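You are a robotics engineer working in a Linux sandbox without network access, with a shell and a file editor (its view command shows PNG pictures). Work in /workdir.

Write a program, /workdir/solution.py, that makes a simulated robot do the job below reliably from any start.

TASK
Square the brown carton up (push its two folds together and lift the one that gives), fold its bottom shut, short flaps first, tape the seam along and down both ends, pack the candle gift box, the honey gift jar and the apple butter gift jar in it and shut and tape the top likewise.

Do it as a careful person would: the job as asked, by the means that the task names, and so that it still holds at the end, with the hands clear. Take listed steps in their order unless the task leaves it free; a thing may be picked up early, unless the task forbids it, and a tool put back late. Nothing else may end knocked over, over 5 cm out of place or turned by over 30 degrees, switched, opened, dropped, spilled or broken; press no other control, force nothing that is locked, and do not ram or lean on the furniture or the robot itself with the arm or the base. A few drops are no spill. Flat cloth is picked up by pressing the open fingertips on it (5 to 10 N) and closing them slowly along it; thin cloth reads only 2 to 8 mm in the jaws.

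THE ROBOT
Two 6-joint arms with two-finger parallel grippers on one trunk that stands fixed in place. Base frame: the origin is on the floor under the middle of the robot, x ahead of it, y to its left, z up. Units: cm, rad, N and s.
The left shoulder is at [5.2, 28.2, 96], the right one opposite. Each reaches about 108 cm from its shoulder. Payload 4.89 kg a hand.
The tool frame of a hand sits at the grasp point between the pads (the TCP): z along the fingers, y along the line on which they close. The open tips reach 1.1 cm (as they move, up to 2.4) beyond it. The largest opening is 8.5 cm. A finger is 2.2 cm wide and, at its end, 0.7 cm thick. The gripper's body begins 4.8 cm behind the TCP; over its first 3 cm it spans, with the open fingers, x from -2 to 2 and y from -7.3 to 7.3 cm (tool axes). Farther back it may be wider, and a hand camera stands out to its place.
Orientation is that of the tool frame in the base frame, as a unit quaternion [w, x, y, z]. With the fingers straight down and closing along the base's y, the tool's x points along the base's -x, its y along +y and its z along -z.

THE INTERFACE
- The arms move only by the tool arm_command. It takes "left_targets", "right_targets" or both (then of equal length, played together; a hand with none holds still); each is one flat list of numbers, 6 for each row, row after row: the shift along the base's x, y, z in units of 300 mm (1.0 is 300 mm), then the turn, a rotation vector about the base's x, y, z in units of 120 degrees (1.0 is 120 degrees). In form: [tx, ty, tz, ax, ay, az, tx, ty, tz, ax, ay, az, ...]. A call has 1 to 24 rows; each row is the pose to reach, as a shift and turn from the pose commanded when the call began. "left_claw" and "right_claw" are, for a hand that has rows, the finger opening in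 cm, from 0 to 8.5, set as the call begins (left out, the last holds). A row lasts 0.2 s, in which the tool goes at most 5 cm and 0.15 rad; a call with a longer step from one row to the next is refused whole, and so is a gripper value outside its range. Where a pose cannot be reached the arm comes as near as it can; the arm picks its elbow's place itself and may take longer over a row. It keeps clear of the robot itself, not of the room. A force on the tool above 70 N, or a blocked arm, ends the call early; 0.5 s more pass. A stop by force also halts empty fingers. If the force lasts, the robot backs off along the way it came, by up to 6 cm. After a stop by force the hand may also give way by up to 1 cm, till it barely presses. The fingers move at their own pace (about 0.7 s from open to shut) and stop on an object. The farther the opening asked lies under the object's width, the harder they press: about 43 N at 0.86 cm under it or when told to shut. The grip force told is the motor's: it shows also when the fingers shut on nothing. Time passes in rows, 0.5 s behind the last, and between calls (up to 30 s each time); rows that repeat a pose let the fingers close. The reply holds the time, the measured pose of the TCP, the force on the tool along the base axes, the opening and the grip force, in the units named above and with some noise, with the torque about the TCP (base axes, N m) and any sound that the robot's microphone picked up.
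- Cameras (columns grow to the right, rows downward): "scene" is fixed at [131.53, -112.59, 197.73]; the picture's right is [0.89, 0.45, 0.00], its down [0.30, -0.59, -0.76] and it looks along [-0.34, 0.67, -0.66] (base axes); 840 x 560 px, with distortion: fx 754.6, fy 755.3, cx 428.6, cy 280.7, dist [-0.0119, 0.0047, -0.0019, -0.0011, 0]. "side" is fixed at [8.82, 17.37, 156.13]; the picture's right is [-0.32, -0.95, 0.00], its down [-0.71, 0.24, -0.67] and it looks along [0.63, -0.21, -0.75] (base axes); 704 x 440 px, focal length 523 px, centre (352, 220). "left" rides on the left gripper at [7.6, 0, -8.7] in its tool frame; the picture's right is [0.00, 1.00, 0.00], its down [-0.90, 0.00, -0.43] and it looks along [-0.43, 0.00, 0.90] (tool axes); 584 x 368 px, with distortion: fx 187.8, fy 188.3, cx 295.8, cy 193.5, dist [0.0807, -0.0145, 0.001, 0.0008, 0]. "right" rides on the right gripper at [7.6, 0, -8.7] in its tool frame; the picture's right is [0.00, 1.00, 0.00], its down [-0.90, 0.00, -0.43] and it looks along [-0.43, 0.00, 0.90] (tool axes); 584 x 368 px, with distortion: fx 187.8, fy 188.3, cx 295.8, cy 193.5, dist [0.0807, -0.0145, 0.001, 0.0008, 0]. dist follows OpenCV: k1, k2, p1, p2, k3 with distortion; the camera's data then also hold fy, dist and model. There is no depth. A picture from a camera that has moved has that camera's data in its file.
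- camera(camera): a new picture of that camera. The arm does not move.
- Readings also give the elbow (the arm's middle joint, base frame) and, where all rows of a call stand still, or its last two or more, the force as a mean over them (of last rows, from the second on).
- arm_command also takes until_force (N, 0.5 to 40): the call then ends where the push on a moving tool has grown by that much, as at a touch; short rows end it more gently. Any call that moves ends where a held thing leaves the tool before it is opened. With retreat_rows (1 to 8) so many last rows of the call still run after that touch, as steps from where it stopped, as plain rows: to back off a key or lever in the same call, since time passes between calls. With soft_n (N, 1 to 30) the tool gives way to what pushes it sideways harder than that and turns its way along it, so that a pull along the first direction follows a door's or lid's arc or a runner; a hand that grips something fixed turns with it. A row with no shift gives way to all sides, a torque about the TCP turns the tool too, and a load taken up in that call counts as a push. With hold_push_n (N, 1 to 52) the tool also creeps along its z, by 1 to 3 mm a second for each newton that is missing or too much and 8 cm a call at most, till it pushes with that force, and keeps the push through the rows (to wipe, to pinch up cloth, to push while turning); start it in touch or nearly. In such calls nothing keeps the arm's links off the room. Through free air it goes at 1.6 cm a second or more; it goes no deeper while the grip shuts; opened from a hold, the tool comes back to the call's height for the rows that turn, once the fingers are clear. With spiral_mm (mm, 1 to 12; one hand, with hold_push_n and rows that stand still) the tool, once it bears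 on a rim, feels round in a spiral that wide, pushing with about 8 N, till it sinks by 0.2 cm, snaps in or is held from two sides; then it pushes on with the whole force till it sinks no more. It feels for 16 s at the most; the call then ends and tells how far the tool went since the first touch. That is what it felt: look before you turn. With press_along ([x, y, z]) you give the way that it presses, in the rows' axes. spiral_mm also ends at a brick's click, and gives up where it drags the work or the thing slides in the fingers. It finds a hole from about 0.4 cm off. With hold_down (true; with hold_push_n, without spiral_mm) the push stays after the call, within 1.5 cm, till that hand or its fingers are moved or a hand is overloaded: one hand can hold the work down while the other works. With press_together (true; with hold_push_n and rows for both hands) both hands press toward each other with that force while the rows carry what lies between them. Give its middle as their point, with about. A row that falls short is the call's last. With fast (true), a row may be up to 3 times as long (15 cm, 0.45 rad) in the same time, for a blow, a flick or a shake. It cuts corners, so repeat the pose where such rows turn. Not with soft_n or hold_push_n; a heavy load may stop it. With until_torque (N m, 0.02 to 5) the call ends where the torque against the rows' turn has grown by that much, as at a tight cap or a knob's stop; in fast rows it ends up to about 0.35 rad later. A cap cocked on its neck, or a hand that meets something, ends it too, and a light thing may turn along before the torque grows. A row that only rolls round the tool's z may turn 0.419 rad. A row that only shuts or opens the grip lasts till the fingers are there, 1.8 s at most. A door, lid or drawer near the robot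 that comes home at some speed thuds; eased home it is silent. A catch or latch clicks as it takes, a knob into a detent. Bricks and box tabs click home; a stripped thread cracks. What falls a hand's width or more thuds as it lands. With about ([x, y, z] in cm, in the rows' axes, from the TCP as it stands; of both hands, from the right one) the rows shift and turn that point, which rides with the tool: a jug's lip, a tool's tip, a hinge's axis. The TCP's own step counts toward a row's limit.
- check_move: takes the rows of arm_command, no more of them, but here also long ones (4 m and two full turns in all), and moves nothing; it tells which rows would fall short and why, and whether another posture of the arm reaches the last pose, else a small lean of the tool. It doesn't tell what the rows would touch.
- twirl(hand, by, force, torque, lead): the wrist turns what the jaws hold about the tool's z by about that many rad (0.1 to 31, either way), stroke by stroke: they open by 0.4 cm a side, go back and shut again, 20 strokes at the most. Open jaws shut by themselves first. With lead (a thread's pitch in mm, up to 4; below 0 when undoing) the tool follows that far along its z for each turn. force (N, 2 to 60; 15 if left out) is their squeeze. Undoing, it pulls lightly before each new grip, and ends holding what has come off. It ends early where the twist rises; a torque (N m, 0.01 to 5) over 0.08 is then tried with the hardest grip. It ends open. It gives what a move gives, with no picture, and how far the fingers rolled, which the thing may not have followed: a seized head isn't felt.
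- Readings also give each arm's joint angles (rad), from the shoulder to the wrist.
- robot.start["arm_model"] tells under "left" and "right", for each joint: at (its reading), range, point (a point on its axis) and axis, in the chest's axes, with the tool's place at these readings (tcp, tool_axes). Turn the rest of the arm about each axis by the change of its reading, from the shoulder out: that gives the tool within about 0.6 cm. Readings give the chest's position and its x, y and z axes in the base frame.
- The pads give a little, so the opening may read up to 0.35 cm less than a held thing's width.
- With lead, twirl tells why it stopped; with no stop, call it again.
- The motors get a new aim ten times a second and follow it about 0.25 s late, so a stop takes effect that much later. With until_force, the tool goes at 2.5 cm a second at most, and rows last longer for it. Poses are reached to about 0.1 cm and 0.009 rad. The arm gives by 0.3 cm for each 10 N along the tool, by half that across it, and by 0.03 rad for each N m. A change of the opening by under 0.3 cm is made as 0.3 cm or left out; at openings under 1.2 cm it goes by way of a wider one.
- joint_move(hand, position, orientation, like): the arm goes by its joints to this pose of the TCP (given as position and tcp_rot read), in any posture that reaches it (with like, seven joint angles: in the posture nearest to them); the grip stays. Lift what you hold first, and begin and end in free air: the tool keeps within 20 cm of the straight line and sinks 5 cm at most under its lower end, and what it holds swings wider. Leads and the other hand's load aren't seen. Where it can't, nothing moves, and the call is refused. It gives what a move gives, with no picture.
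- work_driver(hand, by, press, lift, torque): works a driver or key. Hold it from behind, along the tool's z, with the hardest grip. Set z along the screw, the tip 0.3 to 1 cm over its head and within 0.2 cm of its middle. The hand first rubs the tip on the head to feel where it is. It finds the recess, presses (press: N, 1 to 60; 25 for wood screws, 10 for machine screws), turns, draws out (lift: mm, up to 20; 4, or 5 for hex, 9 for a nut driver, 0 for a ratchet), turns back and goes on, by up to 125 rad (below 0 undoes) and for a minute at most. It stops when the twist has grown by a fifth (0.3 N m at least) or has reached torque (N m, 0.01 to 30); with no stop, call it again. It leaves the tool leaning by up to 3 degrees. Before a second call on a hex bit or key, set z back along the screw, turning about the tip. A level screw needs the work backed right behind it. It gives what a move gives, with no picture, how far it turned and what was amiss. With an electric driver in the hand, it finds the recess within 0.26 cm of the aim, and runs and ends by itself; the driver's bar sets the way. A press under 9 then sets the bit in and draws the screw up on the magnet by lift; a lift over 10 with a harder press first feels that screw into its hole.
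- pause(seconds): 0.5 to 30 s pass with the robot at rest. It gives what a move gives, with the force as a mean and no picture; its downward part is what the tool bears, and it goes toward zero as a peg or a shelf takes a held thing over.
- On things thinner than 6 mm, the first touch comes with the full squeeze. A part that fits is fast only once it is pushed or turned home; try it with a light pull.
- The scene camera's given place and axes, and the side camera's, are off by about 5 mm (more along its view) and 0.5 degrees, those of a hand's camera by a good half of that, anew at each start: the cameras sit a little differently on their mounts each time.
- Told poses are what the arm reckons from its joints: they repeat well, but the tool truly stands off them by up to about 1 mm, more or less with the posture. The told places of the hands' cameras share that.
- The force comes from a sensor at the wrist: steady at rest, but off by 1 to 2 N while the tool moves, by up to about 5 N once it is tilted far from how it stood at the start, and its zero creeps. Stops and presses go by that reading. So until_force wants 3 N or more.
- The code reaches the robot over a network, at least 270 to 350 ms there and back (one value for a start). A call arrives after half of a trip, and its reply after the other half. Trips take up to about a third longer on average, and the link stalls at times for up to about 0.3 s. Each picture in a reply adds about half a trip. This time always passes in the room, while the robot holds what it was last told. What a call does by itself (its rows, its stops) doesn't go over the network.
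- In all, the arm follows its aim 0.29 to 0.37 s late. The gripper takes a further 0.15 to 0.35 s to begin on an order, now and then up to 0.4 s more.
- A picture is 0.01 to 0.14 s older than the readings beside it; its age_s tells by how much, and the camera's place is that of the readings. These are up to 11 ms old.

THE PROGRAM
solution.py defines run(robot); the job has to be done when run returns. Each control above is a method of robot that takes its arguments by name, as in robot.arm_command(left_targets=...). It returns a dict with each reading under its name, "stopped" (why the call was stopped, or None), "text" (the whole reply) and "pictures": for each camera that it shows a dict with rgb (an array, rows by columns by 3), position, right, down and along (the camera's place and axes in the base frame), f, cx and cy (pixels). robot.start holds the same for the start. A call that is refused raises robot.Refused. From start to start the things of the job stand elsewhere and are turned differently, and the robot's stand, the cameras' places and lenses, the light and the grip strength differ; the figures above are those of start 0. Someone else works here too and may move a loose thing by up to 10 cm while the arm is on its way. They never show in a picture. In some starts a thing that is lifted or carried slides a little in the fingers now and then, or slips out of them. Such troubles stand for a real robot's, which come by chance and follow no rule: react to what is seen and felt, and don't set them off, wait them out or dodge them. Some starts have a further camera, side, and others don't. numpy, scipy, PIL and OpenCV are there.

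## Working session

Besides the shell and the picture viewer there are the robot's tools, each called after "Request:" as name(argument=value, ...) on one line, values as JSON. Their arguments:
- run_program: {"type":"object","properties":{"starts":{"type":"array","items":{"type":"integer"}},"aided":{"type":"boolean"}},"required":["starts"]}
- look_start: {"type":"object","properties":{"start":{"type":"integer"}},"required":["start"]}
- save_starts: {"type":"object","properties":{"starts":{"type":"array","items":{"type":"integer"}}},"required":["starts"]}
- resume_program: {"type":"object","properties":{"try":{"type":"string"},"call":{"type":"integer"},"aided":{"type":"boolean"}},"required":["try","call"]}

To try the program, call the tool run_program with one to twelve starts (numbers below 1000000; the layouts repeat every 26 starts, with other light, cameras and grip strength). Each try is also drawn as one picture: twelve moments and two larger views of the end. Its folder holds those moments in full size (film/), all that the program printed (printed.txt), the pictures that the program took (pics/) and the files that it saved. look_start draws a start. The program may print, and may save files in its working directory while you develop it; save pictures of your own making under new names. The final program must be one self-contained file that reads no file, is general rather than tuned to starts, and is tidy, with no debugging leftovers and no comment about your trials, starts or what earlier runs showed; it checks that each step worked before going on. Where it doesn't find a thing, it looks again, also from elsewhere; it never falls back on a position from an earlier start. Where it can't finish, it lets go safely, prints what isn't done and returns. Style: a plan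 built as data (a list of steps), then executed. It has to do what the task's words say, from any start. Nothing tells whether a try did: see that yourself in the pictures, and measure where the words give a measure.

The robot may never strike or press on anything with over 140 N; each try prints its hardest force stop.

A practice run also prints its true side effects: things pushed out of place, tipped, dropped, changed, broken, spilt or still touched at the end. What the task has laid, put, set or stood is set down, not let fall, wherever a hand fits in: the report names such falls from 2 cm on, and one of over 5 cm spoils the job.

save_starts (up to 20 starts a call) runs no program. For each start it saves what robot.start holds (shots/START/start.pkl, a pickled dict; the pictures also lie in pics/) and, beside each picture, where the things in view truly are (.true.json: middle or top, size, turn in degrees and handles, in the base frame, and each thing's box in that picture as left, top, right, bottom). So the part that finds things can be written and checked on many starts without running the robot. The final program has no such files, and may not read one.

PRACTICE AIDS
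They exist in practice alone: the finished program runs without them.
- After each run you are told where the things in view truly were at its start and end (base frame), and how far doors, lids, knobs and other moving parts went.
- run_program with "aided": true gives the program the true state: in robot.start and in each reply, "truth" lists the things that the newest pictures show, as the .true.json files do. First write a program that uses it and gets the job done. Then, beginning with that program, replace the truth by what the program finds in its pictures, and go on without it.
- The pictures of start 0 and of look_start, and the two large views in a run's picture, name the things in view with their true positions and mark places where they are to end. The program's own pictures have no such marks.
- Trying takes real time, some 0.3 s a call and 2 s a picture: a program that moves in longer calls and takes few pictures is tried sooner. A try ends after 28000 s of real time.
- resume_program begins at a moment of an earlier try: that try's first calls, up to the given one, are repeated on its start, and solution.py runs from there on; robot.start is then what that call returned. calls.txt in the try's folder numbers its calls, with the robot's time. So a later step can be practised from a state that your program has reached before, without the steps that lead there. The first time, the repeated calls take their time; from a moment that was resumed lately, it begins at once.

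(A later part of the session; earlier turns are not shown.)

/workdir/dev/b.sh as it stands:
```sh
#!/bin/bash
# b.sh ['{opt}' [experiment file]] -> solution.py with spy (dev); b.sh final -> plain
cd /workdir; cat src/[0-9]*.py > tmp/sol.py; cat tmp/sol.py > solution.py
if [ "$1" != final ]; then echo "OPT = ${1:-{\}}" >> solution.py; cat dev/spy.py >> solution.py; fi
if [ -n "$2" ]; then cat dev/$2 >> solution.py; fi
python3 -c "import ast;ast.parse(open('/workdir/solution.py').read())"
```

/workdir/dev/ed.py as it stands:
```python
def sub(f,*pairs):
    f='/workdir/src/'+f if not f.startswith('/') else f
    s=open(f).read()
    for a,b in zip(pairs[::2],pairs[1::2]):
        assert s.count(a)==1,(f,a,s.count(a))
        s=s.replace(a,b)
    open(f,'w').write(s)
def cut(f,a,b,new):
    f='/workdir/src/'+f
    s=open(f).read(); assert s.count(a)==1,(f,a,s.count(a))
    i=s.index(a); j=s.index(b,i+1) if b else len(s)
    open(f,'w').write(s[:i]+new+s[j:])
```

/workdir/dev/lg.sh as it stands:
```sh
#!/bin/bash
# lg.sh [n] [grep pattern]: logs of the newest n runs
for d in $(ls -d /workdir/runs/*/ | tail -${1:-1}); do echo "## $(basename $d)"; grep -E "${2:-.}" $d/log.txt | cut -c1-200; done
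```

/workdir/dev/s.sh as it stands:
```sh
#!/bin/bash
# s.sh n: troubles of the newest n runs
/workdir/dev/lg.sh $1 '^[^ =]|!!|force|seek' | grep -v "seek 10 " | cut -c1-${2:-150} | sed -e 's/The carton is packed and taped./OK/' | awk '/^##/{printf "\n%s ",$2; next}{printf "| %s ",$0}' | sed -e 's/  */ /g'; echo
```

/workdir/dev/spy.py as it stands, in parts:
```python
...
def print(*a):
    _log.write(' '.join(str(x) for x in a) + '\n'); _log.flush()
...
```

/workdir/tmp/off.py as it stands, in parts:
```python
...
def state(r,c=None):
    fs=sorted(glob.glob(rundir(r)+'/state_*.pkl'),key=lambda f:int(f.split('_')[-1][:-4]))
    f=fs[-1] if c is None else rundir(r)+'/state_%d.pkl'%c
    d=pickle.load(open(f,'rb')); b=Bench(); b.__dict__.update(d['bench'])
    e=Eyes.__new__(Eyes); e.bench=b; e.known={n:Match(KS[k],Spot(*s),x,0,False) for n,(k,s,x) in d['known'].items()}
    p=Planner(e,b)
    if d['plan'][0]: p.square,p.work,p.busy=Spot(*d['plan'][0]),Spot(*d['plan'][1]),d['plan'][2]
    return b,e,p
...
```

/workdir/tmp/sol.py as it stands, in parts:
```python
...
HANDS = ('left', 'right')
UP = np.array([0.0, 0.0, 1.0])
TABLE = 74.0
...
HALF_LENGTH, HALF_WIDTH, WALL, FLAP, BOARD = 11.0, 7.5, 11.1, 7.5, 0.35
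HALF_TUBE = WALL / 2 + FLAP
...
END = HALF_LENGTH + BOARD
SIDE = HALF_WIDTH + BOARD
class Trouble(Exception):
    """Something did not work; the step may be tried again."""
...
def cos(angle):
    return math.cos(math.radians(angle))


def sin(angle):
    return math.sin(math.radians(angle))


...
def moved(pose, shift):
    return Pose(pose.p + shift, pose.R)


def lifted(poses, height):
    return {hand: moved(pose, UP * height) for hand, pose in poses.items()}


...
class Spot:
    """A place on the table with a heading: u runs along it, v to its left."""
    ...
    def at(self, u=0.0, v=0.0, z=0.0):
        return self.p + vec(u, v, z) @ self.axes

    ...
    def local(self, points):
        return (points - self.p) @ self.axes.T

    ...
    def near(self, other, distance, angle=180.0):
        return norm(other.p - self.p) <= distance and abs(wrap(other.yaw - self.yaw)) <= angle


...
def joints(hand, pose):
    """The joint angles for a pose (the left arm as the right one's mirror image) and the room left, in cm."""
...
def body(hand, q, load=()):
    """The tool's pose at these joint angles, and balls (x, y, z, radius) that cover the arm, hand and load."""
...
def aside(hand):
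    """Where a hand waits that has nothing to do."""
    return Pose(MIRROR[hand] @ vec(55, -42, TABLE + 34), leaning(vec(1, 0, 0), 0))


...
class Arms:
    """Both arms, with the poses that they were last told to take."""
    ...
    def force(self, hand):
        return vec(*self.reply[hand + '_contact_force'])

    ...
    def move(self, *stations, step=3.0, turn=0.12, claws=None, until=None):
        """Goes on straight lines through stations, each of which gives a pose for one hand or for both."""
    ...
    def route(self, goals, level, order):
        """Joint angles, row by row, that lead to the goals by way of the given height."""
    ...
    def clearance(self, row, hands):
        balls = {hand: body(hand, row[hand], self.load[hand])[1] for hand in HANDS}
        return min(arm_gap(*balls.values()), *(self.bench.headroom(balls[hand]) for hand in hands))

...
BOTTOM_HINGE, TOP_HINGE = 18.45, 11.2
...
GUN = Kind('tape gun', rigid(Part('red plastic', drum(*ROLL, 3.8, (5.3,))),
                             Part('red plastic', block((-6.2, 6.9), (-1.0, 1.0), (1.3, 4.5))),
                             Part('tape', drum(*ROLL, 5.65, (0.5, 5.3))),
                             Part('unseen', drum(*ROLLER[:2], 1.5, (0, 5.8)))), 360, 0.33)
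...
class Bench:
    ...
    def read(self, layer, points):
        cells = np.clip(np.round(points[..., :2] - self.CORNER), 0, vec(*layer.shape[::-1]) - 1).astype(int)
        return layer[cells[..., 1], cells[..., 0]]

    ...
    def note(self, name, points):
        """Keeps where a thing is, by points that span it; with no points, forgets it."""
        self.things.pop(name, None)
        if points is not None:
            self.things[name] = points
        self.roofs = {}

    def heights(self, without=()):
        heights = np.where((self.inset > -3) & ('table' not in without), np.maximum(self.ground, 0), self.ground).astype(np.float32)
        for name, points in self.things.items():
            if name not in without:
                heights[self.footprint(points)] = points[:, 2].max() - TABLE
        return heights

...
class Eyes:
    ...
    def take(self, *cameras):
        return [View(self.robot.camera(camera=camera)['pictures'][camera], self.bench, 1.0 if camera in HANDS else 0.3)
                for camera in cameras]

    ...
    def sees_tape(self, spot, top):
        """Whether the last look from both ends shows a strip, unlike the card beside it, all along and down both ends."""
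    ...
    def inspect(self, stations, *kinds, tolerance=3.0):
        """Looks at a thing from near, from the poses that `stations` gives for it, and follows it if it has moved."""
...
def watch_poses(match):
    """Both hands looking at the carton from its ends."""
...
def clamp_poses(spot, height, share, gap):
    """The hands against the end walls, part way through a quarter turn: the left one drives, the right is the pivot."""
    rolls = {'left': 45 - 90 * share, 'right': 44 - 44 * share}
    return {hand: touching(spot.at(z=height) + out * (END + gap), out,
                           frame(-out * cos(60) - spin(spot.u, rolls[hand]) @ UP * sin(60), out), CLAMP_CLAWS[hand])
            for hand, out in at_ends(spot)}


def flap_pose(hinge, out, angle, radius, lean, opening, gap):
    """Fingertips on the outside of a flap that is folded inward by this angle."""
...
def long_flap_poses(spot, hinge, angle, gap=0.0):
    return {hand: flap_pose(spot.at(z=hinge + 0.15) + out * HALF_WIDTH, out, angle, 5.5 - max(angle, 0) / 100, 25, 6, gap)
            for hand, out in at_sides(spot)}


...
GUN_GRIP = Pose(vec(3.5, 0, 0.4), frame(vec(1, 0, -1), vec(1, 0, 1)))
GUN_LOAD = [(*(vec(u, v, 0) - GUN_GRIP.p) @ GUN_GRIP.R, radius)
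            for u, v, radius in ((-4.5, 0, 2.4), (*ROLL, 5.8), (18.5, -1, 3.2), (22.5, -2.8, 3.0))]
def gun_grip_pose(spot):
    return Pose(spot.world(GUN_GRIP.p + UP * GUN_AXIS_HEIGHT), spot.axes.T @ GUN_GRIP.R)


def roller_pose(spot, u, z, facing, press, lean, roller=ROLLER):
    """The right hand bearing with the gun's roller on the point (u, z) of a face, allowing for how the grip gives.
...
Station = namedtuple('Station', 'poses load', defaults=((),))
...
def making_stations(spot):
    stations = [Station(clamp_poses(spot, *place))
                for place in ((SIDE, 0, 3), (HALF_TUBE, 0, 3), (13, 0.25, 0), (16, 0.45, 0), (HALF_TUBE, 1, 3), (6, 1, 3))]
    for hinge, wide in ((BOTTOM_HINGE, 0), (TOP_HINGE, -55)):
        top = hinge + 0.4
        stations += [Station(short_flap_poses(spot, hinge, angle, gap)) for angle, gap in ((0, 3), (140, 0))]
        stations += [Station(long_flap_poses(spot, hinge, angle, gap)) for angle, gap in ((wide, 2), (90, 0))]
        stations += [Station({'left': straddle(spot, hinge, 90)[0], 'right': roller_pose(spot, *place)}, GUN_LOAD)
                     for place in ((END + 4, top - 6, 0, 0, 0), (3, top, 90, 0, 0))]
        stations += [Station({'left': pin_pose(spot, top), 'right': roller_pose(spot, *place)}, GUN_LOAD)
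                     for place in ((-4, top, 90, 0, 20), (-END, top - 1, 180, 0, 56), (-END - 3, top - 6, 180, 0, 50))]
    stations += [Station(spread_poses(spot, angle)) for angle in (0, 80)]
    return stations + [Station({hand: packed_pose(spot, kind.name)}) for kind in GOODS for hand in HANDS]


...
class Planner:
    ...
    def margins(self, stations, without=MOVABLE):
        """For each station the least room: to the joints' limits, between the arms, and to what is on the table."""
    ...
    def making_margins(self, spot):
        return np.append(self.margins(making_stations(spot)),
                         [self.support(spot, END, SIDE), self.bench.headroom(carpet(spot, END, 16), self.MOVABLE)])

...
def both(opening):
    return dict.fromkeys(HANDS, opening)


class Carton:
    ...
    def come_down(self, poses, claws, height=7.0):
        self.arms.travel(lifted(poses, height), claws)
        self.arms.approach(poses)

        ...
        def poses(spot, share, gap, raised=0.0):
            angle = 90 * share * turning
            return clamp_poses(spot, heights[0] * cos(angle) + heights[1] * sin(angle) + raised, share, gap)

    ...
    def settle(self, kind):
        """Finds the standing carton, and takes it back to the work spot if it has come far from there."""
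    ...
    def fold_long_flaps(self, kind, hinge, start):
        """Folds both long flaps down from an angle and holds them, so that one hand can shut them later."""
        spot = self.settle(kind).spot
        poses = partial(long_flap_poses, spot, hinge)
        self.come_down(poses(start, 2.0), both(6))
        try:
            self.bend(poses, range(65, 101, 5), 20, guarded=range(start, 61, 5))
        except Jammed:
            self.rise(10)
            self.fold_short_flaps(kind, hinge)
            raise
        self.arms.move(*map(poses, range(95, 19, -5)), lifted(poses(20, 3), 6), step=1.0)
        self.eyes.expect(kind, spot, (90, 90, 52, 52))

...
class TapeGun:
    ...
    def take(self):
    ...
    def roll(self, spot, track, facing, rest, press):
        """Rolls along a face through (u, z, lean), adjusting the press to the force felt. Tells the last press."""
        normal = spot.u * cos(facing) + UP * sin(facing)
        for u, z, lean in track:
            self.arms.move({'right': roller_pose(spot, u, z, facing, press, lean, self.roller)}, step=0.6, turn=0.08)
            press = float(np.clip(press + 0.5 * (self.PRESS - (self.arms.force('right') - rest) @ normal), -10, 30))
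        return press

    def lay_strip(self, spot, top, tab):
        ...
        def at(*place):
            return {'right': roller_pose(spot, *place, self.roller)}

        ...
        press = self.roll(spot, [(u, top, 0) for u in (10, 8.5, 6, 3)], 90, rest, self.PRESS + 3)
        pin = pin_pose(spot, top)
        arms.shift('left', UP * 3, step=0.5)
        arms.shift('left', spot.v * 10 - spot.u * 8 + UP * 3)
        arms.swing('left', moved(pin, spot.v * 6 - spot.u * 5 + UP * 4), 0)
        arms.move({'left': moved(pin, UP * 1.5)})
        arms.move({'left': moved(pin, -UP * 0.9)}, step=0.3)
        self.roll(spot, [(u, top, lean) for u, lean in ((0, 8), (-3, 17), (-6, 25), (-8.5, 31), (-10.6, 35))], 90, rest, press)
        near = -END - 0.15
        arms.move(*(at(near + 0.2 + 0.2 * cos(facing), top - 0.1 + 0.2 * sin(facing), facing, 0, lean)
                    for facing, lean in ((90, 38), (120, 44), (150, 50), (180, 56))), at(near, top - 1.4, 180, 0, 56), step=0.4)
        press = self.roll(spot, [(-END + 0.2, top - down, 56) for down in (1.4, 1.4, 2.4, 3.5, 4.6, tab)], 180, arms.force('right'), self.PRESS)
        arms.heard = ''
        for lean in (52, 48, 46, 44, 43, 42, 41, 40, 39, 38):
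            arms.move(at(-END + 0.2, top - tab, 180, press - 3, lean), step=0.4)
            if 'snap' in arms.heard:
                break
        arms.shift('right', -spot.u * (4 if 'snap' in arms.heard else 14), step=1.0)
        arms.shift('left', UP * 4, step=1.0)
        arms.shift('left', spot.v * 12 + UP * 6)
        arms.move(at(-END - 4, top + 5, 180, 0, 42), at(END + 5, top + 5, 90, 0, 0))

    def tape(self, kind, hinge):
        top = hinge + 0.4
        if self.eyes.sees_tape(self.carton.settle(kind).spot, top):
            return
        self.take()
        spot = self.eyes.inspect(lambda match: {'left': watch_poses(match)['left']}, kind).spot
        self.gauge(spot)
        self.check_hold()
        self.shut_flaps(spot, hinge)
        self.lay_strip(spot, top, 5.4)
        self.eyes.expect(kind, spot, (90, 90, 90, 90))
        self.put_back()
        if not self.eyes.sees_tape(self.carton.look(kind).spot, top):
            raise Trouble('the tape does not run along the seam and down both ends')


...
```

```bash
cd /workdir; dev/s.sh 21 130; grep -l "left the tool" runs/*/forces.txt runs/*/log.txt runs/*/printed.txt 2>/dev/null | tr '\n' ' '
```

```text
052_start13 | clear the way: the apple butter gift jar is no longer between the fingers | seek 35 apple butter gift jar True | !! 107 turn.carry ['right hand out of reach, approached as far as the arm can: row 9 (row 9: joint 6 at its end (1 is at the sh | turn it bottom up: a pose was out of reach | !! 109 inspect.travel ['heard: thud'] | !! 119 carry.approach ['left hand out of reach, approached as far as the arm can: row 5 (row 5: the arm would meet the other ar | turn it bottom up: a pose was out of reach | !! 120 attempt2.let_go ['left hand out of reach, approached as far as the arm can: row 1 (row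 1: the arm would meet the other a | ^^^^^^^^^^^^^^^^^^^^^^^^^^^^^^^ | <run_path>.Trouble: a pose was out of reach | During handling of the above exception, another exception occurred: | Traceback (most recent call last): | <run_path>.Trouble: a pose was out of reach 
052_start14 | tape the bottom: the tape gun does not come within reach | seek 228 tape gun False | seek 235 tape gun False | seek 238 tape gun False | seek 245 tape gun False | seek 248 tape gun False | seek 255 tape gun False | seek 258 tape gun False | seek 265 tape gun False | tape the bottom: the tape gun is not to be seen as it should be | !! 266 attempt2.let_go ['right hand out of reach, approached as far as the arm can: row 5 (row 5: joint 3 at its end (1 is at t | olution.py", line 1534, in attempt | <run_path>.Trouble: the tape gun is not to be seen as it should be | During handling of the above exception, another exception occurred: | Traceback (most recent call last): | <run_path>.Trouble: a pose was out of reach 
052_start9 | !! 195 tape.lay_strip ['heard: snap'] | !! 199 tape.lay_strip ['heard: thud', 'stopped in row 6 (right hand): the held thing left the tool; the commanded pose is now t | tape the bottom: the right hand lost what it held | seek 224 tape gun False | seek 231 tape gun False | seek 234 tape gun False | seek 241 tape gun False | seek 244 tape gun False | seek 251 tape gun False | seek 254 tape gun False | seek 261 tape gun False | tape the bottom: the tape gun is not to be seen as it should be | !! 262 attempt2.let_go ['right hand out of reach, approached as far as the arm can: row 7 (row 7: joint 3 at its end (1 is at t | olution.py", line 1534, in attempt | <run_path>.Trouble: the tape gun is not to be seen as it should be | During handling of the above exception, another exception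 occurred: | Traceback (most recent call last): | <run_path>.Trouble: a pose was out of reach 
053_start0 | !! 180 tape.lay_strip ['heard: snap'] | !! 338 lay_strip.roll ['heard: snap, rip'] | !! 363 lay_strip.roll ['heard: snap, rip'] | !! 367 tape.lay_strip ['heard: snap'] | OK 
053_start1 | !! 193 tape.lay_strip ['heard: snap'] | !! 349 lay_strip.roll ['heard: snap, rip'] | !! 374 lay_strip.roll ['heard: snap, rip'] | !! 378 tape.lay_strip ['heard: snap'] | OK 
053_start13 | clear the way: there is no free place for the apple butter gift jar | clear the way: there is no free place for the apple butter gift jar | clear the way: there is no free place for the apple butter gift jar | Not done: clear the way; square the carton; turn it bottom up; fold the short bottom flaps; fold the long bottom flaps; tape the b 
053_start14 | !! 186 tape.lay_strip ['heard: snap'] | !! 348 lay_strip.roll ['heard: snap, rip'] | !! 373 lay_strip.roll ['heard: snap, rip'] | !! 378 tape.lay_strip ['heard: snap'] | OK 
054_start13 | !! 95 turn.carry ['stopped in row 12 (left hand): the arm was blocked (arm near the other arm); the commanded pose is now the m | turn it bottom up: an arm was stopped: stopped in row 12 (left hand): the arm was blocked (arm near the other arm); the commanded | !! 112 turn.carry ['right hand out of reach, approached as far as the arm can: row 2 (row 2: the arm would meet the other arm; | turn it bottom up: an arm was stopped: stopped in row 2 (left hand): the arm was blocked (arm near the other arm); the commanded p | !! 125 turn.carry ['left hand out of reach, approached as far as the arm can: row 9 (row 9: the arm would meet the other arm; s | !! 126 turn.carry ['left hand out of reach, approached as far as the arm can: row 1 (row 1: the arm would meet the other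 arm; s | turn it bottom up: a pose was out of reach | Not done: turn it bottom up; fold the short bottom flaps; fold the long bottom flaps; tape the bottom; lay the carton on its side; 
054_start2 | clear the way: a hand met something on its way | seek 21 candle gift box True | !! 205 tape.lay_strip ['heard: snap'] | !! 396 tape.lay_strip ['heard: snap'] | OK 
054_start3 | !! 32 set_aside.pick ['stopped in row 2 (left hand): the held thing left the tool; the commanded pose is now the measured one'] | clear the way: the left hand lost what it held | !! 200 tape.lay_strip ['heard: snap'] | !! 390 tape.lay_strip ['heard: snap'] | OK 
054_start4 | clear the way: a hand met something on its way | seek 20 apple butter gift jar True | !! 42 set_aside.pick ['stopped in row 2 (right hand): the held thing left the tool; the commanded pose is now the measured one' | clear the way: the right hand lost what it held | !! 206 tape.lay_strip ['heard: snap'] | !! 398 tape.lay_strip ['heard: snap'] | !! 404 put_back.travel ['stopped in row 21 (right hand): the held thing left the tool; the commanded pose is now the measured o | tape the top: the right hand lost what it held | OK 
054_start5 | !! 130 gauge.travel ['stopped in row 4 (right hand): the held thing left the tool; the commanded pose is now the measured one'] | tape the bottom: the right hand lost what it held | !! 195 tape.lay_strip ['heard: snap'] | !! 385 tape.lay_strip ['heard: snap'] | OK 
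054_start6 | !! 210 tape.lay_strip ['heard: snap'] | seek 237 carton False | seek 244 carton True | !! 412 tape.lay_strip ['heard: snap'] | OK 
055_start10 | clear the way: the honey gift jar is no longer under the hand | force 189 lay_strip.roll 34 | force 190 lay_strip.roll 33 | force 191 lay_strip.roll 41 | force 192 lay_strip.roll 43 | force 193 lay_strip.roll 40 | force 195 tape.lay_strip 37 | force 196 tape.lay_strip 31 | force 197 tape.lay_strip 35 | force 200 tape.lay_strip 31 | force 201 tape.lay_strip 35 | force 202 tape.lay_strip 37 | force 203 tape.lay_strip 38 | force 204 tape.lay_strip 41 | tape the bottom: the tape does not run along the seam and down both ends | tape the bottom: a pose is out of reach | tape the bottom: a pose is out of reach | Not done: tape the bottom; lay the carton on its side; stand it on its bottom; spread the long top flaps; pack the candle gift box 
055_start11 | !! 176 put_back.travel ['SLIP z 30 21', 'heard: thud'] | tape the bottom: the right hand lost what it held | seek 309 tape gun True | tape the top: a pose is out of reach | tape the top: a pose is out of reach | tape the top: a pose is out of reach | Not done: tape the top 
055_start12 | seek 11 apple butter gift jar True | clear the way: the honey gift jar is no longer under the hand | !! 262 set_down.travel ['SLIP z 24 34', 'heard: thud'] | pack the candle gift box: the left hand lost what it held | OK 
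055_start13 | clear the way: the candle gift box is no longer under the hand | OK 
055_start15 | seek 17 tape gun True | seek 17 candle gift box True | seek 17 honey gift jar True | seek 17 apple butter gift jar True | clear the way: the candle gift box is no longer under the hand | seek 30 candle gift box True | OK 
055_start7 | clear the way: the honey gift jar is no longer under the hand | seek 21 honey gift jar True | fold the long bottom flaps: a pose is out of reach | fold the long bottom flaps: a pose is out of reach | fold the long bottom flaps: a pose is out of reach | Not done: fold the long bottom flaps; tape the bottom; lay the carton on its side; stand it on its bottom; spread the long top fla 
055_start8 | fold the long bottom flaps: a pose is out of reach | fold the long bottom flaps: a pose is out of reach | fold the long bottom flaps: a pose is out of reach | Not done: fold the long bottom flaps; tape the bottom; lay the carton on its side; stand it on its bottom; spread the long top fla 
055_start9 | OK 
runs/050_start0/forces.txt runs/052_start9/forces.txt runs/054_start3/forces.txt runs/054_start4/forces.txt runs/054_start5/forces.txt runs/055_start11/forces.txt runs/055_start12/forces.txt runs/008_start18/log.txt runs/022_start18/log.txt runs/032_start18/log.txt runs/050_start0/log.txt runs/052_start9/log.txt runs/054_start3/log.txt runs/054_start4/log.txt runs/054_start5/log.txt 
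```

```bash
cd /workdir; cat src/[0-9]*.py > tmp/sol.py; cat > tmp/t11.py <<'E'
from off import *
for r,sp in (('055_start7',Spot(69,-5.1,-46)),('055_start8',Spot(69.1,-9.9,-42)),('055_start13',None),('055_start10',Spot(70.7,-10.3,-21))):
    b,e,p=state(r); sp=sp or p.work
    print(r,p.work.p,p.work.yaw)
    for h in (0,3,7):
        ps=lifted(long_flap_poses(sp,BOTTOM_HINGE,0,2.0),h)
        print(h,{k:(joints(k,v)[0].round(2),round(joints(k,v)[1],1)) for k,v in ps.items()})
    print(p.making_margins(sp).round(0))
    for s in (0,.25,.5,.75,1):
        print(s,[p.margins([Station(lifted(clamp_poses(sp,13,s,g),h))]).round(1)[0] for g,h in ((3,0),(5.5,8))],end=' ')
    print()
E
cd tmp; python3 t11.py
```

```text
055_start7 [69.13864847 -4.74123398 74.        ] -45.0
0 {'left': (array([ 0.23,  0.98,  0.48,  1.21,  1.21, -2.19]), 2.4), 'right': (array([ 0.17,  0.17,  1.93,  2.47,  1.33, -0.55]), np.float64(23.2))}
3 {'left': (array([ 0.23,  1.01,  0.35,  1.11,  1.21, -2.19]), 1.2), 'right': (array([ 0.17,  0.13,  1.89,  2.39,  1.33, -0.55]), np.float64(24.3))}
7 {'left': (array([ 0.23,  1.13,  0.  ,  0.88,  1.21, -2.19]), -0.4), 'right': (array([ 0.17,  0.1 ,  1.82,  2.28,  1.33, -0.55]), np.float64(26.0))}
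[ 9.  9. 12. 13.  6.  7.  4. 11.  2.  7. 22. 11.  8.  2.  3.  7. 13.  3.
  9. 22. 11.  8.  3.  3.  5. 13. 14. 18. 14. 16. 15.  9.  1. 40.]
0 [np.float64(9.4), np.float64(8.5)] 0.25 [np.float64(11.0), np.float64(10.3)] 0.5 [np.float64(12.8), np.float64(10.3)] 0.75 [np.float64(9.8), np.float64(6.2)] 1 [np.float64(5.6), np.float64(1.9)] 
055_start8 [67.93982949 -9.03238972 74.        ] -41.0
0 {'left': (array([ 0.27,  1.  ,  0.45,  1.25,  1.18, -2.07]), 2.1), 'right': (array([ 0.05,  0.14,  1.96,  2.41,  1.27, -0.74]), np.float64(22.6))}
3 {'left': (array([ 0.27,  1.03,  0.31,  1.14,  1.18, -2.07]), 1.0), 'right': (array([ 0.05,  0.1 ,  1.91,  2.33,  1.27, -0.74]), np.float64(23.7))}
7 {'left': (array([ 0.27,  1.14,  0.  ,  0.93,  1.18, -2.07]), -0.6), 'right': (array([ 0.05,  0.06,  1.84,  2.22,  1.27, -0.74]), np.float64(25.5))}
[ 5.  5.  8. 10.  4.  6.  3. 11.  2.  6. 20. 12.  9.  7.  7.  6. 13.  4.
  8. 20. 12.  9.  7.  7.  6. 11. 11. 20. 11. 19. 11. 12.  7. 40.]
0 [np.float64(4.5), np.float64(3.8)] 0.25 [np.float64(7.0), np.float64(6.3)] 0.5 [np.float64(9.3), np.float64(8.2)] 0.75 [np.float64(8.4), np.float64(4.5)] 1 [np.float64(4.5), np.float64(0.6)] 
055_start13 [ 53.80979435 -19.12370053  74.        ] -59.0
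0 {'left': (array([ 0.48,  0.9 ,  0.64,  1.29,  1.2 , -2.16]), 4.1), 'right': (array([-0.06, -0.39,  2.42,  2.39,  1.33, -0.56]), np.float64(11.1))}
3 {'left': (array([ 0.48,  0.91,  0.54,  1.21,  1.2 , -2.16]), 3.0), 'right': (array([-0.06, -0.43,  2.35,  2.29,  1.33, -0.56]), np.float64(12.6))}
7 {'left': (array([ 0.48,  0.95,  0.36,  1.07,  1.2 , -2.16]), 1.3), 'right': (array([-0.06, -0.47,  2.27,  2.16,  1.33, -0.56]), np.float64(14.8))}
[ 4.  4.  9. 11. 12.  8. 17. 15.  4.  8. 17. 11.  9.  4.  4. 17. 15.  3.
 10. 11. 11.  9.  4.  4.  5. 14. 15. 21. 15. 22. 16.  7.  9. 40.]
0 [np.float64(4.3), np.float64(3.2)] 0.25 [np.float64(7.4), np.float64(6.4)] 0.5 [np.float64(10.2), np.float64(9.4)] 0.75 [np.float64(13.0), np.float64(12.2)] 1 [np.float64(12.4), np.float64(12.8)] 
055_start10 [67.00962724 -9.66228046 74.        ] -41.0
0 {'left': (array([ 0.24,  0.76,  0.93,  1.63,  1.14, -1.71]), 8.7), 'right': (array([-0.04,  0.26,  1.75,  2.16,  1.16, -1.21]), np.float64(25.2))}
3 {'left': (array([ 0.24,  0.75,  0.87,  1.56,  1.14, -1.71]), 7.6), 'right': (array([-0.04,  0.24,  1.7 ,  2.09,  1.16, -1.21]), np.float64(25.2))}
7 {'left': (array([ 0.24,  0.75,  0.77,  1.46,  1.14, -1.71]), 5.9), 'right': (array([-0.04,  0.21,  1.63,  1.99,  1.16, -1.21]), np.float64(25.2))}
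[ 1.  1. -1.  1. -4. -3. -4.  5.  9. 10. 10. 12. 13. 10. 10. -2.  6. 12.
 11. 13. 12. 13. 10. 10.  4. 15. 10. 20. 11. 18.  9. 22.  4. 40.]
0 [np.float64(0.9), np.float64(0.9)] 0.25 [np.float64(-1.7), np.float64(-2.0)] 0.5 [np.float64(0.9), np.float64(-3.3)] 0.75 [np.float64(-1.6), np.float64(-5.8)] 1 [np.float64(-4.4), np.float64(-8.5)] 
```

```bash
cd /workdir/tmp; cat > t12.py <<'E'
from off import *
b,e,p=state('055_start11',109); w=p.work
home=Spot(103,-43,18)
A=Arms.__new__(Arms); A.bench=b; A.load={'left':(),'right':GUN_LOAD}; b.note(GUN.name,None)
s=moved(gun_grip_pose(home),UP*4); g=moved(roller_pose(w,END+7,0,90,0,0),UP*3)
print(joints('right',s)[0].round(2),joints('right',g)[0].round(2))
for lv in (0,):
    A.aim={'left':aside('left'),'right':s}
    rows=A.route({'right':g},TABLE+lv,[HANDS])
    for r in rows[::2]:
        pose,balls=body('right',r['right'],GUN_LOAD); G=pose.R@GUN_GRIP.R.T
        print(w.local(pose.p).round(0),'roll',w.local(balls[-3,:3]).round(0),'roller',w.local(balls[-1,:3]).round(0),'a',(w.axes@G[:,0]).round(1),'c',(w.axes@G[:,2]).round(1),round(A.clearance(r,['right']),1))
print([round(float(b.read(b.inset,w.at(u,0))),0) for u in range(0,80,10)])
E
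python3 t12.py; cd ..; cat > tmp/m.py <<'E'
from off import *
def bmap(b,p=None,sc=4):
    im=np.zeros(b.top.shape+(3,),np.uint8); im[b.top]=(140,110,100); h=b.heights(('table',)); im[h>0]=(60,60,200)
    for c,r in (((6,-42),92),((6,-42),108),((6,42),92)):
        cv2.circle(im,(int(c[0]+40),int(c[1]+160)),r,(0,255,255),1)
    im=im[40:260,30:200]
    return cv2.resize(im[::-1,::-1].transpose(1,0,2).copy(),None,fx=sc,fy=sc,interpolation=cv2.INTER_NEAREST)
if __name__=='__main__':
    cv2.imwrite('a.png',np.hstack([bmap(state(r,c)[0],sc=2) for r,c in (('055_start11',109),('055_start13',None),('055_start9',None))]))
E
cd tmp; python3 m.py
```

```text
[-0.22  1.25  0.77  2.74  1.2   2.74] [-0.14  0.56  1.59  2.67  0.95 -0.8 ]
[50.  3.  8.] roll [51. 12.  7.] roller [61. 19.  8.] a [ 0.4  0.9 -0. ] c [-0.1  0.   1. ] 1.5
[49.  3.  9.] roll [48. 12.  8.] roller [56. 21.  9.] a [ 0.2  1.  -0. ] c [-0.2  0.1  1. ] 2.3
[47.  3. 11.] roll [45. 12.  9.] roller [51. 22. 10.] a [ 0.1  1.  -0.1] c [-0.4  0.1  0.9] 2.8
[45.  3. 12.] roll [42. 12.  9.] roller [45. 22. 10.] a [-0.1  1.  -0.1] c [-0.5  0.1  0.9] 3.2
[43.  3. 13.] roll [39. 11.  9.] roller [40. 22. 10.] a [-0.3  0.9 -0.2] c [-0.6  0.   0.8] 3.6
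[41.  3. 15.] roll [36.  9. 10.] roller [36. 21. 10.] a [-0.4  0.9 -0.3] c [-0.7 -0.1  0.7] 3.8
[39.  3. 16.] roll [34.  8. 10.] roller [31. 19. 10.] a [-0.5  0.7 -0.4] c [-0.8 -0.2  0.6] 4.0
[37.  3. 17.] roll [32.  7. 10.] roller [27. 17.  9.] a [-0.6  0.6 -0.5] c [-0.8 -0.3  0.5] 4.3
[35.  3. 18.] roll [31.  5. 10.] roller [24. 14.  8.] a [-0.6  0.5 -0.6] c [-0.8 -0.5  0.4] 4.6
[33.  2. 19.] roll [29.  4. 11.] roller [22. 11.  7.] a [-0.6  0.4 -0.7] c [-0.7 -0.6  0.3] 4.0
[31.  2. 21.] roll [28.  2. 11.] roller [20.  8.  6.] a [-0.5  0.2 -0.8] c [-0.6 -0.7  0.2] 3.2
[29.  1. 22.] roll [27.  1. 12.] roller [19.  6.  6.] a [-0.4  0.1 -0.9] c [-0.5 -0.8  0.1] 2.6
[27.  1. 22.] roll [27.  1. 13.] roller [19.  3.  5.] a [-0.3  0.1 -1. ] c [-0.4 -0.9  0.1] 2.1
[24.  0. 23.] roll [26.  0. 14.] roller [19.  1.  5.] a [-0.2  0.  -1. ] c [-0.2 -1.   0. ] 1.9
[22. -0. 24.] roll [25.  0. 15.] roller [19.  0.  5.] a [ 0.  0. -1.] c [ 0. -1. -0.] 2.1
[15.0, 15.0, 15.0, 15.0, 16.0, 17.0, 15.0, 4.0]
```

View /workdir/tmp/a.png

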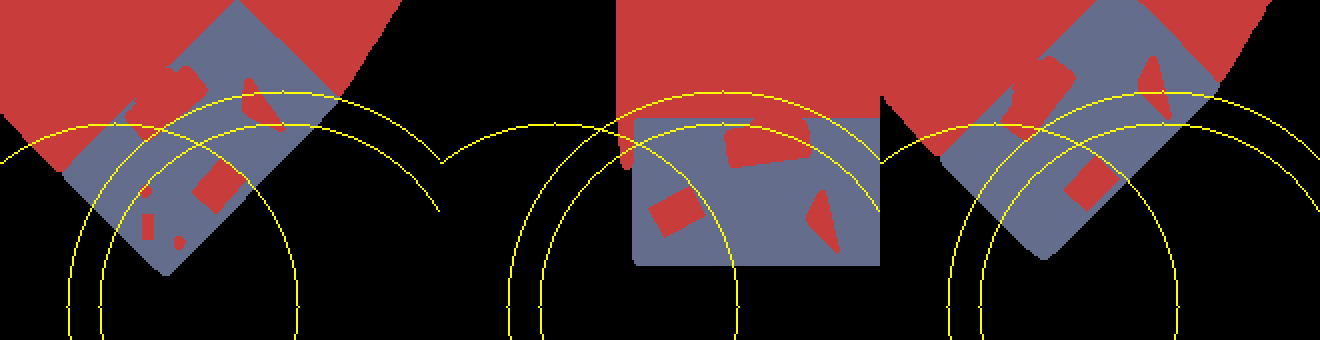

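```bash
cd /workdir/dev; python3 - <<'E'
from ed import *
sub('6_poses.py',
"""    return {hand: flap_pose(spot.at(z=hinge + 0.15) + out * HALF_WIDTH, out, angle, 5.5 - max(angle, 0) / 100, 25, 6, gap)
""",
"""    lean = 25 if hinge == TOP_HINGE else float(np.interp(angle, [0, 40], [12, 25]))
    return {hand: flap_pose(spot.at(z=hinge + 0.15) + out * HALF_WIDTH, out, angle, 5.5 - max(angle, 0) / 100, lean, 6, gap)
""",
"""        stations += [Station(long_flap_poses(spot, hinge, angle, gap)) for angle, gap in ((wide, 2), (90, 0))]
""",
"""        stations += [Station(lifted(long_flap_poses(spot, hinge, angle, gap), height))
                     for angle, gap, height in ((wide, 2, 0), (wide, 2, 5), (90, 0, 0))]
""",
"""    return stations + [Station({hand: packed_pose""",
"""    stations += [Station(lifted(clamp_poses(spot, height, share, 5.5), 8)) for height in (SIDE, HALF_TUBE) for share in (0, 1)]
    return stations + [Station({hand: packed_pose""")
sub('7_carton.py',
"""        self.come_down(poses(start, 2.0), both(6))
""","""        self.come_down(poses(start, 2.0), both(6), 5)
""")
sub('8_gifts.py',
"""        near = -END - 0.15
        arms.move(*(at(near + 0.2 + 0.2 * cos(facing), top - 0.1 + 0.2 * sin(facing), facing, 0, lean)
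                    for facing, lean in ((90, 38), (120, 44), (150, 50), (180, 56))), at(near, top - 1.4, 180, 0, 56), step=0.4)
        press = self.roll(spot, [(-END + 0.2, top - down, 56) for down in (1.4, 1.4, 2.4, 3.5, 4.6, tab)], 180, arms.force('right'), self.PRESS)
""",
"""        near = -END - 0.25
        arms.move(*(at(near + 0.2 + 0.2 * cos(facing), top - 0.1 + 0.2 * sin(facing), facing, 0, lean)
                    for facing, lean in ((90, 38), (120, 44), (150, 50), (180, 56))), step=0.4)
        for _ in range(5):
            arms.move(at(near, top - 1.1, 180, 0, 56), step=0.4)
            if (arms.force('right') - rest)[2] < 8:
                break
            near -= 0.35
            arms.move(at(near + 0.35, top, 180, 0, 56), at(near, top, 180, 0, 56), step=0.4)
        near += 0.45
        press = self.roll(spot, [(near, top - down, 56) for down in (1.4, 1.4, 2.4, 3.5, 4.6, tab)], 180, arms.force('right'), self.PRESS)
""",
"""            arms.move(at(-END + 0.2, top - tab, 180, press - 3, lean), step=0.4)""",
"""            arms.move(at(near, top - tab, 180, press - 3, lean), step=0.4)""",
"""        arms.move(at(-END - 4, top + 5, 180, 0, 42), at(END + 5, top + 5, 90, 0, 0))
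""",
"""        arms.move(at(-END - 4, top + 3.5, 180, 0, 42), at(-4, top + 2.5, 90, 0, 20), at(END + 7, top + 2.5, 90, 0, 0),
                  at(END + 7, 3, 90, 0, 0), step=2.0)
""",
"""        if self.eyes.sees_tape(self.carton.settle(kind).spot, top):
            return
        self.take()
        spot = self.eyes.inspect(lambda match: {'left': watch_poses(match)['left']}, kind).spot
""",
"""        spot = self.carton.settle(kind).spot
        if self.eyes.sees_tape(spot, top):
            return
        self.take()
        if not self.eyes.inspect(lambda match: {'left': watch_poses(match)['left']}, kind).spot.near(spot, 1.5, 3):
            raise Trouble('the carton has moved')
""")
E
cd ..; cat src/[0-9]*.py > tmp/sol.py; cat tmp/t8.py | head -30; cat tmp/t9.py
```

```text
from off import *
def draw(b,e,p,S=5):
    h=b.heights(('table',)); im=np.zeros(h.shape+(3,),np.uint8); im[b.top]=(150,110,80); im[(h>0)]=(90,90,90)
    if p.busy is not None:
        pl=Bench.CELLS[b.top]; er=p.elbow_room(pl,2.7)
        reach=np.array([room('left',Pose(q+UP*4,leaning(outward('left',q),0)))>3 for q in pl])
        col=np.where((er>4.5)[:,None],np.where(reach[:,None],(80,200,80),(60,110,60)),(150,110,80)); col[h[b.top]>0]=(90,90,90); im[b.top]=col
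    im=cv2.resize(im,None,fx=S,fy=S,interpolation=cv2.INTER_NEAREST)
    px=lambda pts:((pts[:,:2]-Bench.CORNER+0.5)*S).astype(np.int32)
    for n,pts in b.things.items(): cv2.polylines(im,[cv2.convexHull(px(pts))],True,(0,255,255),1)
    if p.work:
        cv2.polylines(im,[cv2.convexHull(px(p.work.world(block((-END,END),(-SIDE,SIDE),(0,)))))],True,(0,0,255),2)
        cv2.polylines(im,[cv2.convexHull(px(p.square.world(block((-HALF_FLAT,HALF_FLAT),(-HALF_TUBE,HALF_TUBE),(0,)))))],True,(255,0,255),1)
    for q in ((0,0),(6,42),(6,-42)): cv2.circle(im,tuple(px(np.array([q]))[0]),8,(255,255,255),2)
    im=im[(160-125)*S:(160+75)*S,(40-10)*S:(40+150)*S]
    return np.ascontiguousarray(np.rot90(im[::-1],1))
if __name__=='__main__':
    cv2.imwrite('a.png',np.hstack([draw(*state(r),S=4) for r in sys.argv[1:]]))
from off import *
from t8 import draw
ims=[]
for r in sys.argv[1:]:
    b,e,p=state(r,10); t=time.time(); p.choose(); print('%.1fs'%(time.time()-t),[round(x) for s in (p.square,p.work) for x in (*s.p[:2],s.yaw)],p.squaring_margins(p.square).min().round(1),p.making_margins(p.work).min().round(1))
    g=Gifts(None,e,p,None)
    for k in sorted(GOODS,key=lambda k:-norm(e.spot(k).p-p.work.p)):
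        if p.in_the_way(k):
            pl=[(h,p.parking(k,h)) for h in g.hands_for(k)]; print(k.name,pl)
            e.expect(k,Spot(*[x for h,x in pl if x is not None][0][:2]))
    ims.append(draw(b,e,p,4))
cv2.imwrite('a.png',np.hstack(ims))
print(p.making_margins(p.work).round(1))
for sh in (0,.15,.25,.35,.5,.75,1): print(sh,[joints(h,q)[0].round(2) for h,q in clamp_poses(p.work,13,sh,0).items()])
```

```bash
cd /workdir/dev; python3 - <<'E'
from ed import *
sub('8_gifts.py',"""at(-END - 4, top + 3.5, 180, 0, 42), at(-4, top + 2.5, 90, 0, 20), at(END + 7, top + 2.5, 90, 0, 0),
                  at(END + 7, 3, 90, 0, 0), step=2.0)""","""at(-END - 4, top + 5, 180, 0, 42), at(END + 7, top + 4, 90, 0, 0), at(END + 7, 3, 90, 0, 0), step=2.0)""")
E
cd ..; dev/b.sh; cd tmp; for r in 055_start7 055_start8 055_start13 054_start4 055_start9; do python3 t9.py $r | head -1; done
```

```text
5.2s [78, -10, -45, 68, -5, -45] 3.8 1.4
6.0s [81, -15, -53, 66, -9, -44] 3.9 4.0
8.2s [57, -50, -89, 59, -15, -51] 4.0 3.9
7.5s [47, -26, -74, 59, -15, -51] 4.1 4.2
5.8s [78, -12, -42, 67, -7, -45] 3.9 3.6
```

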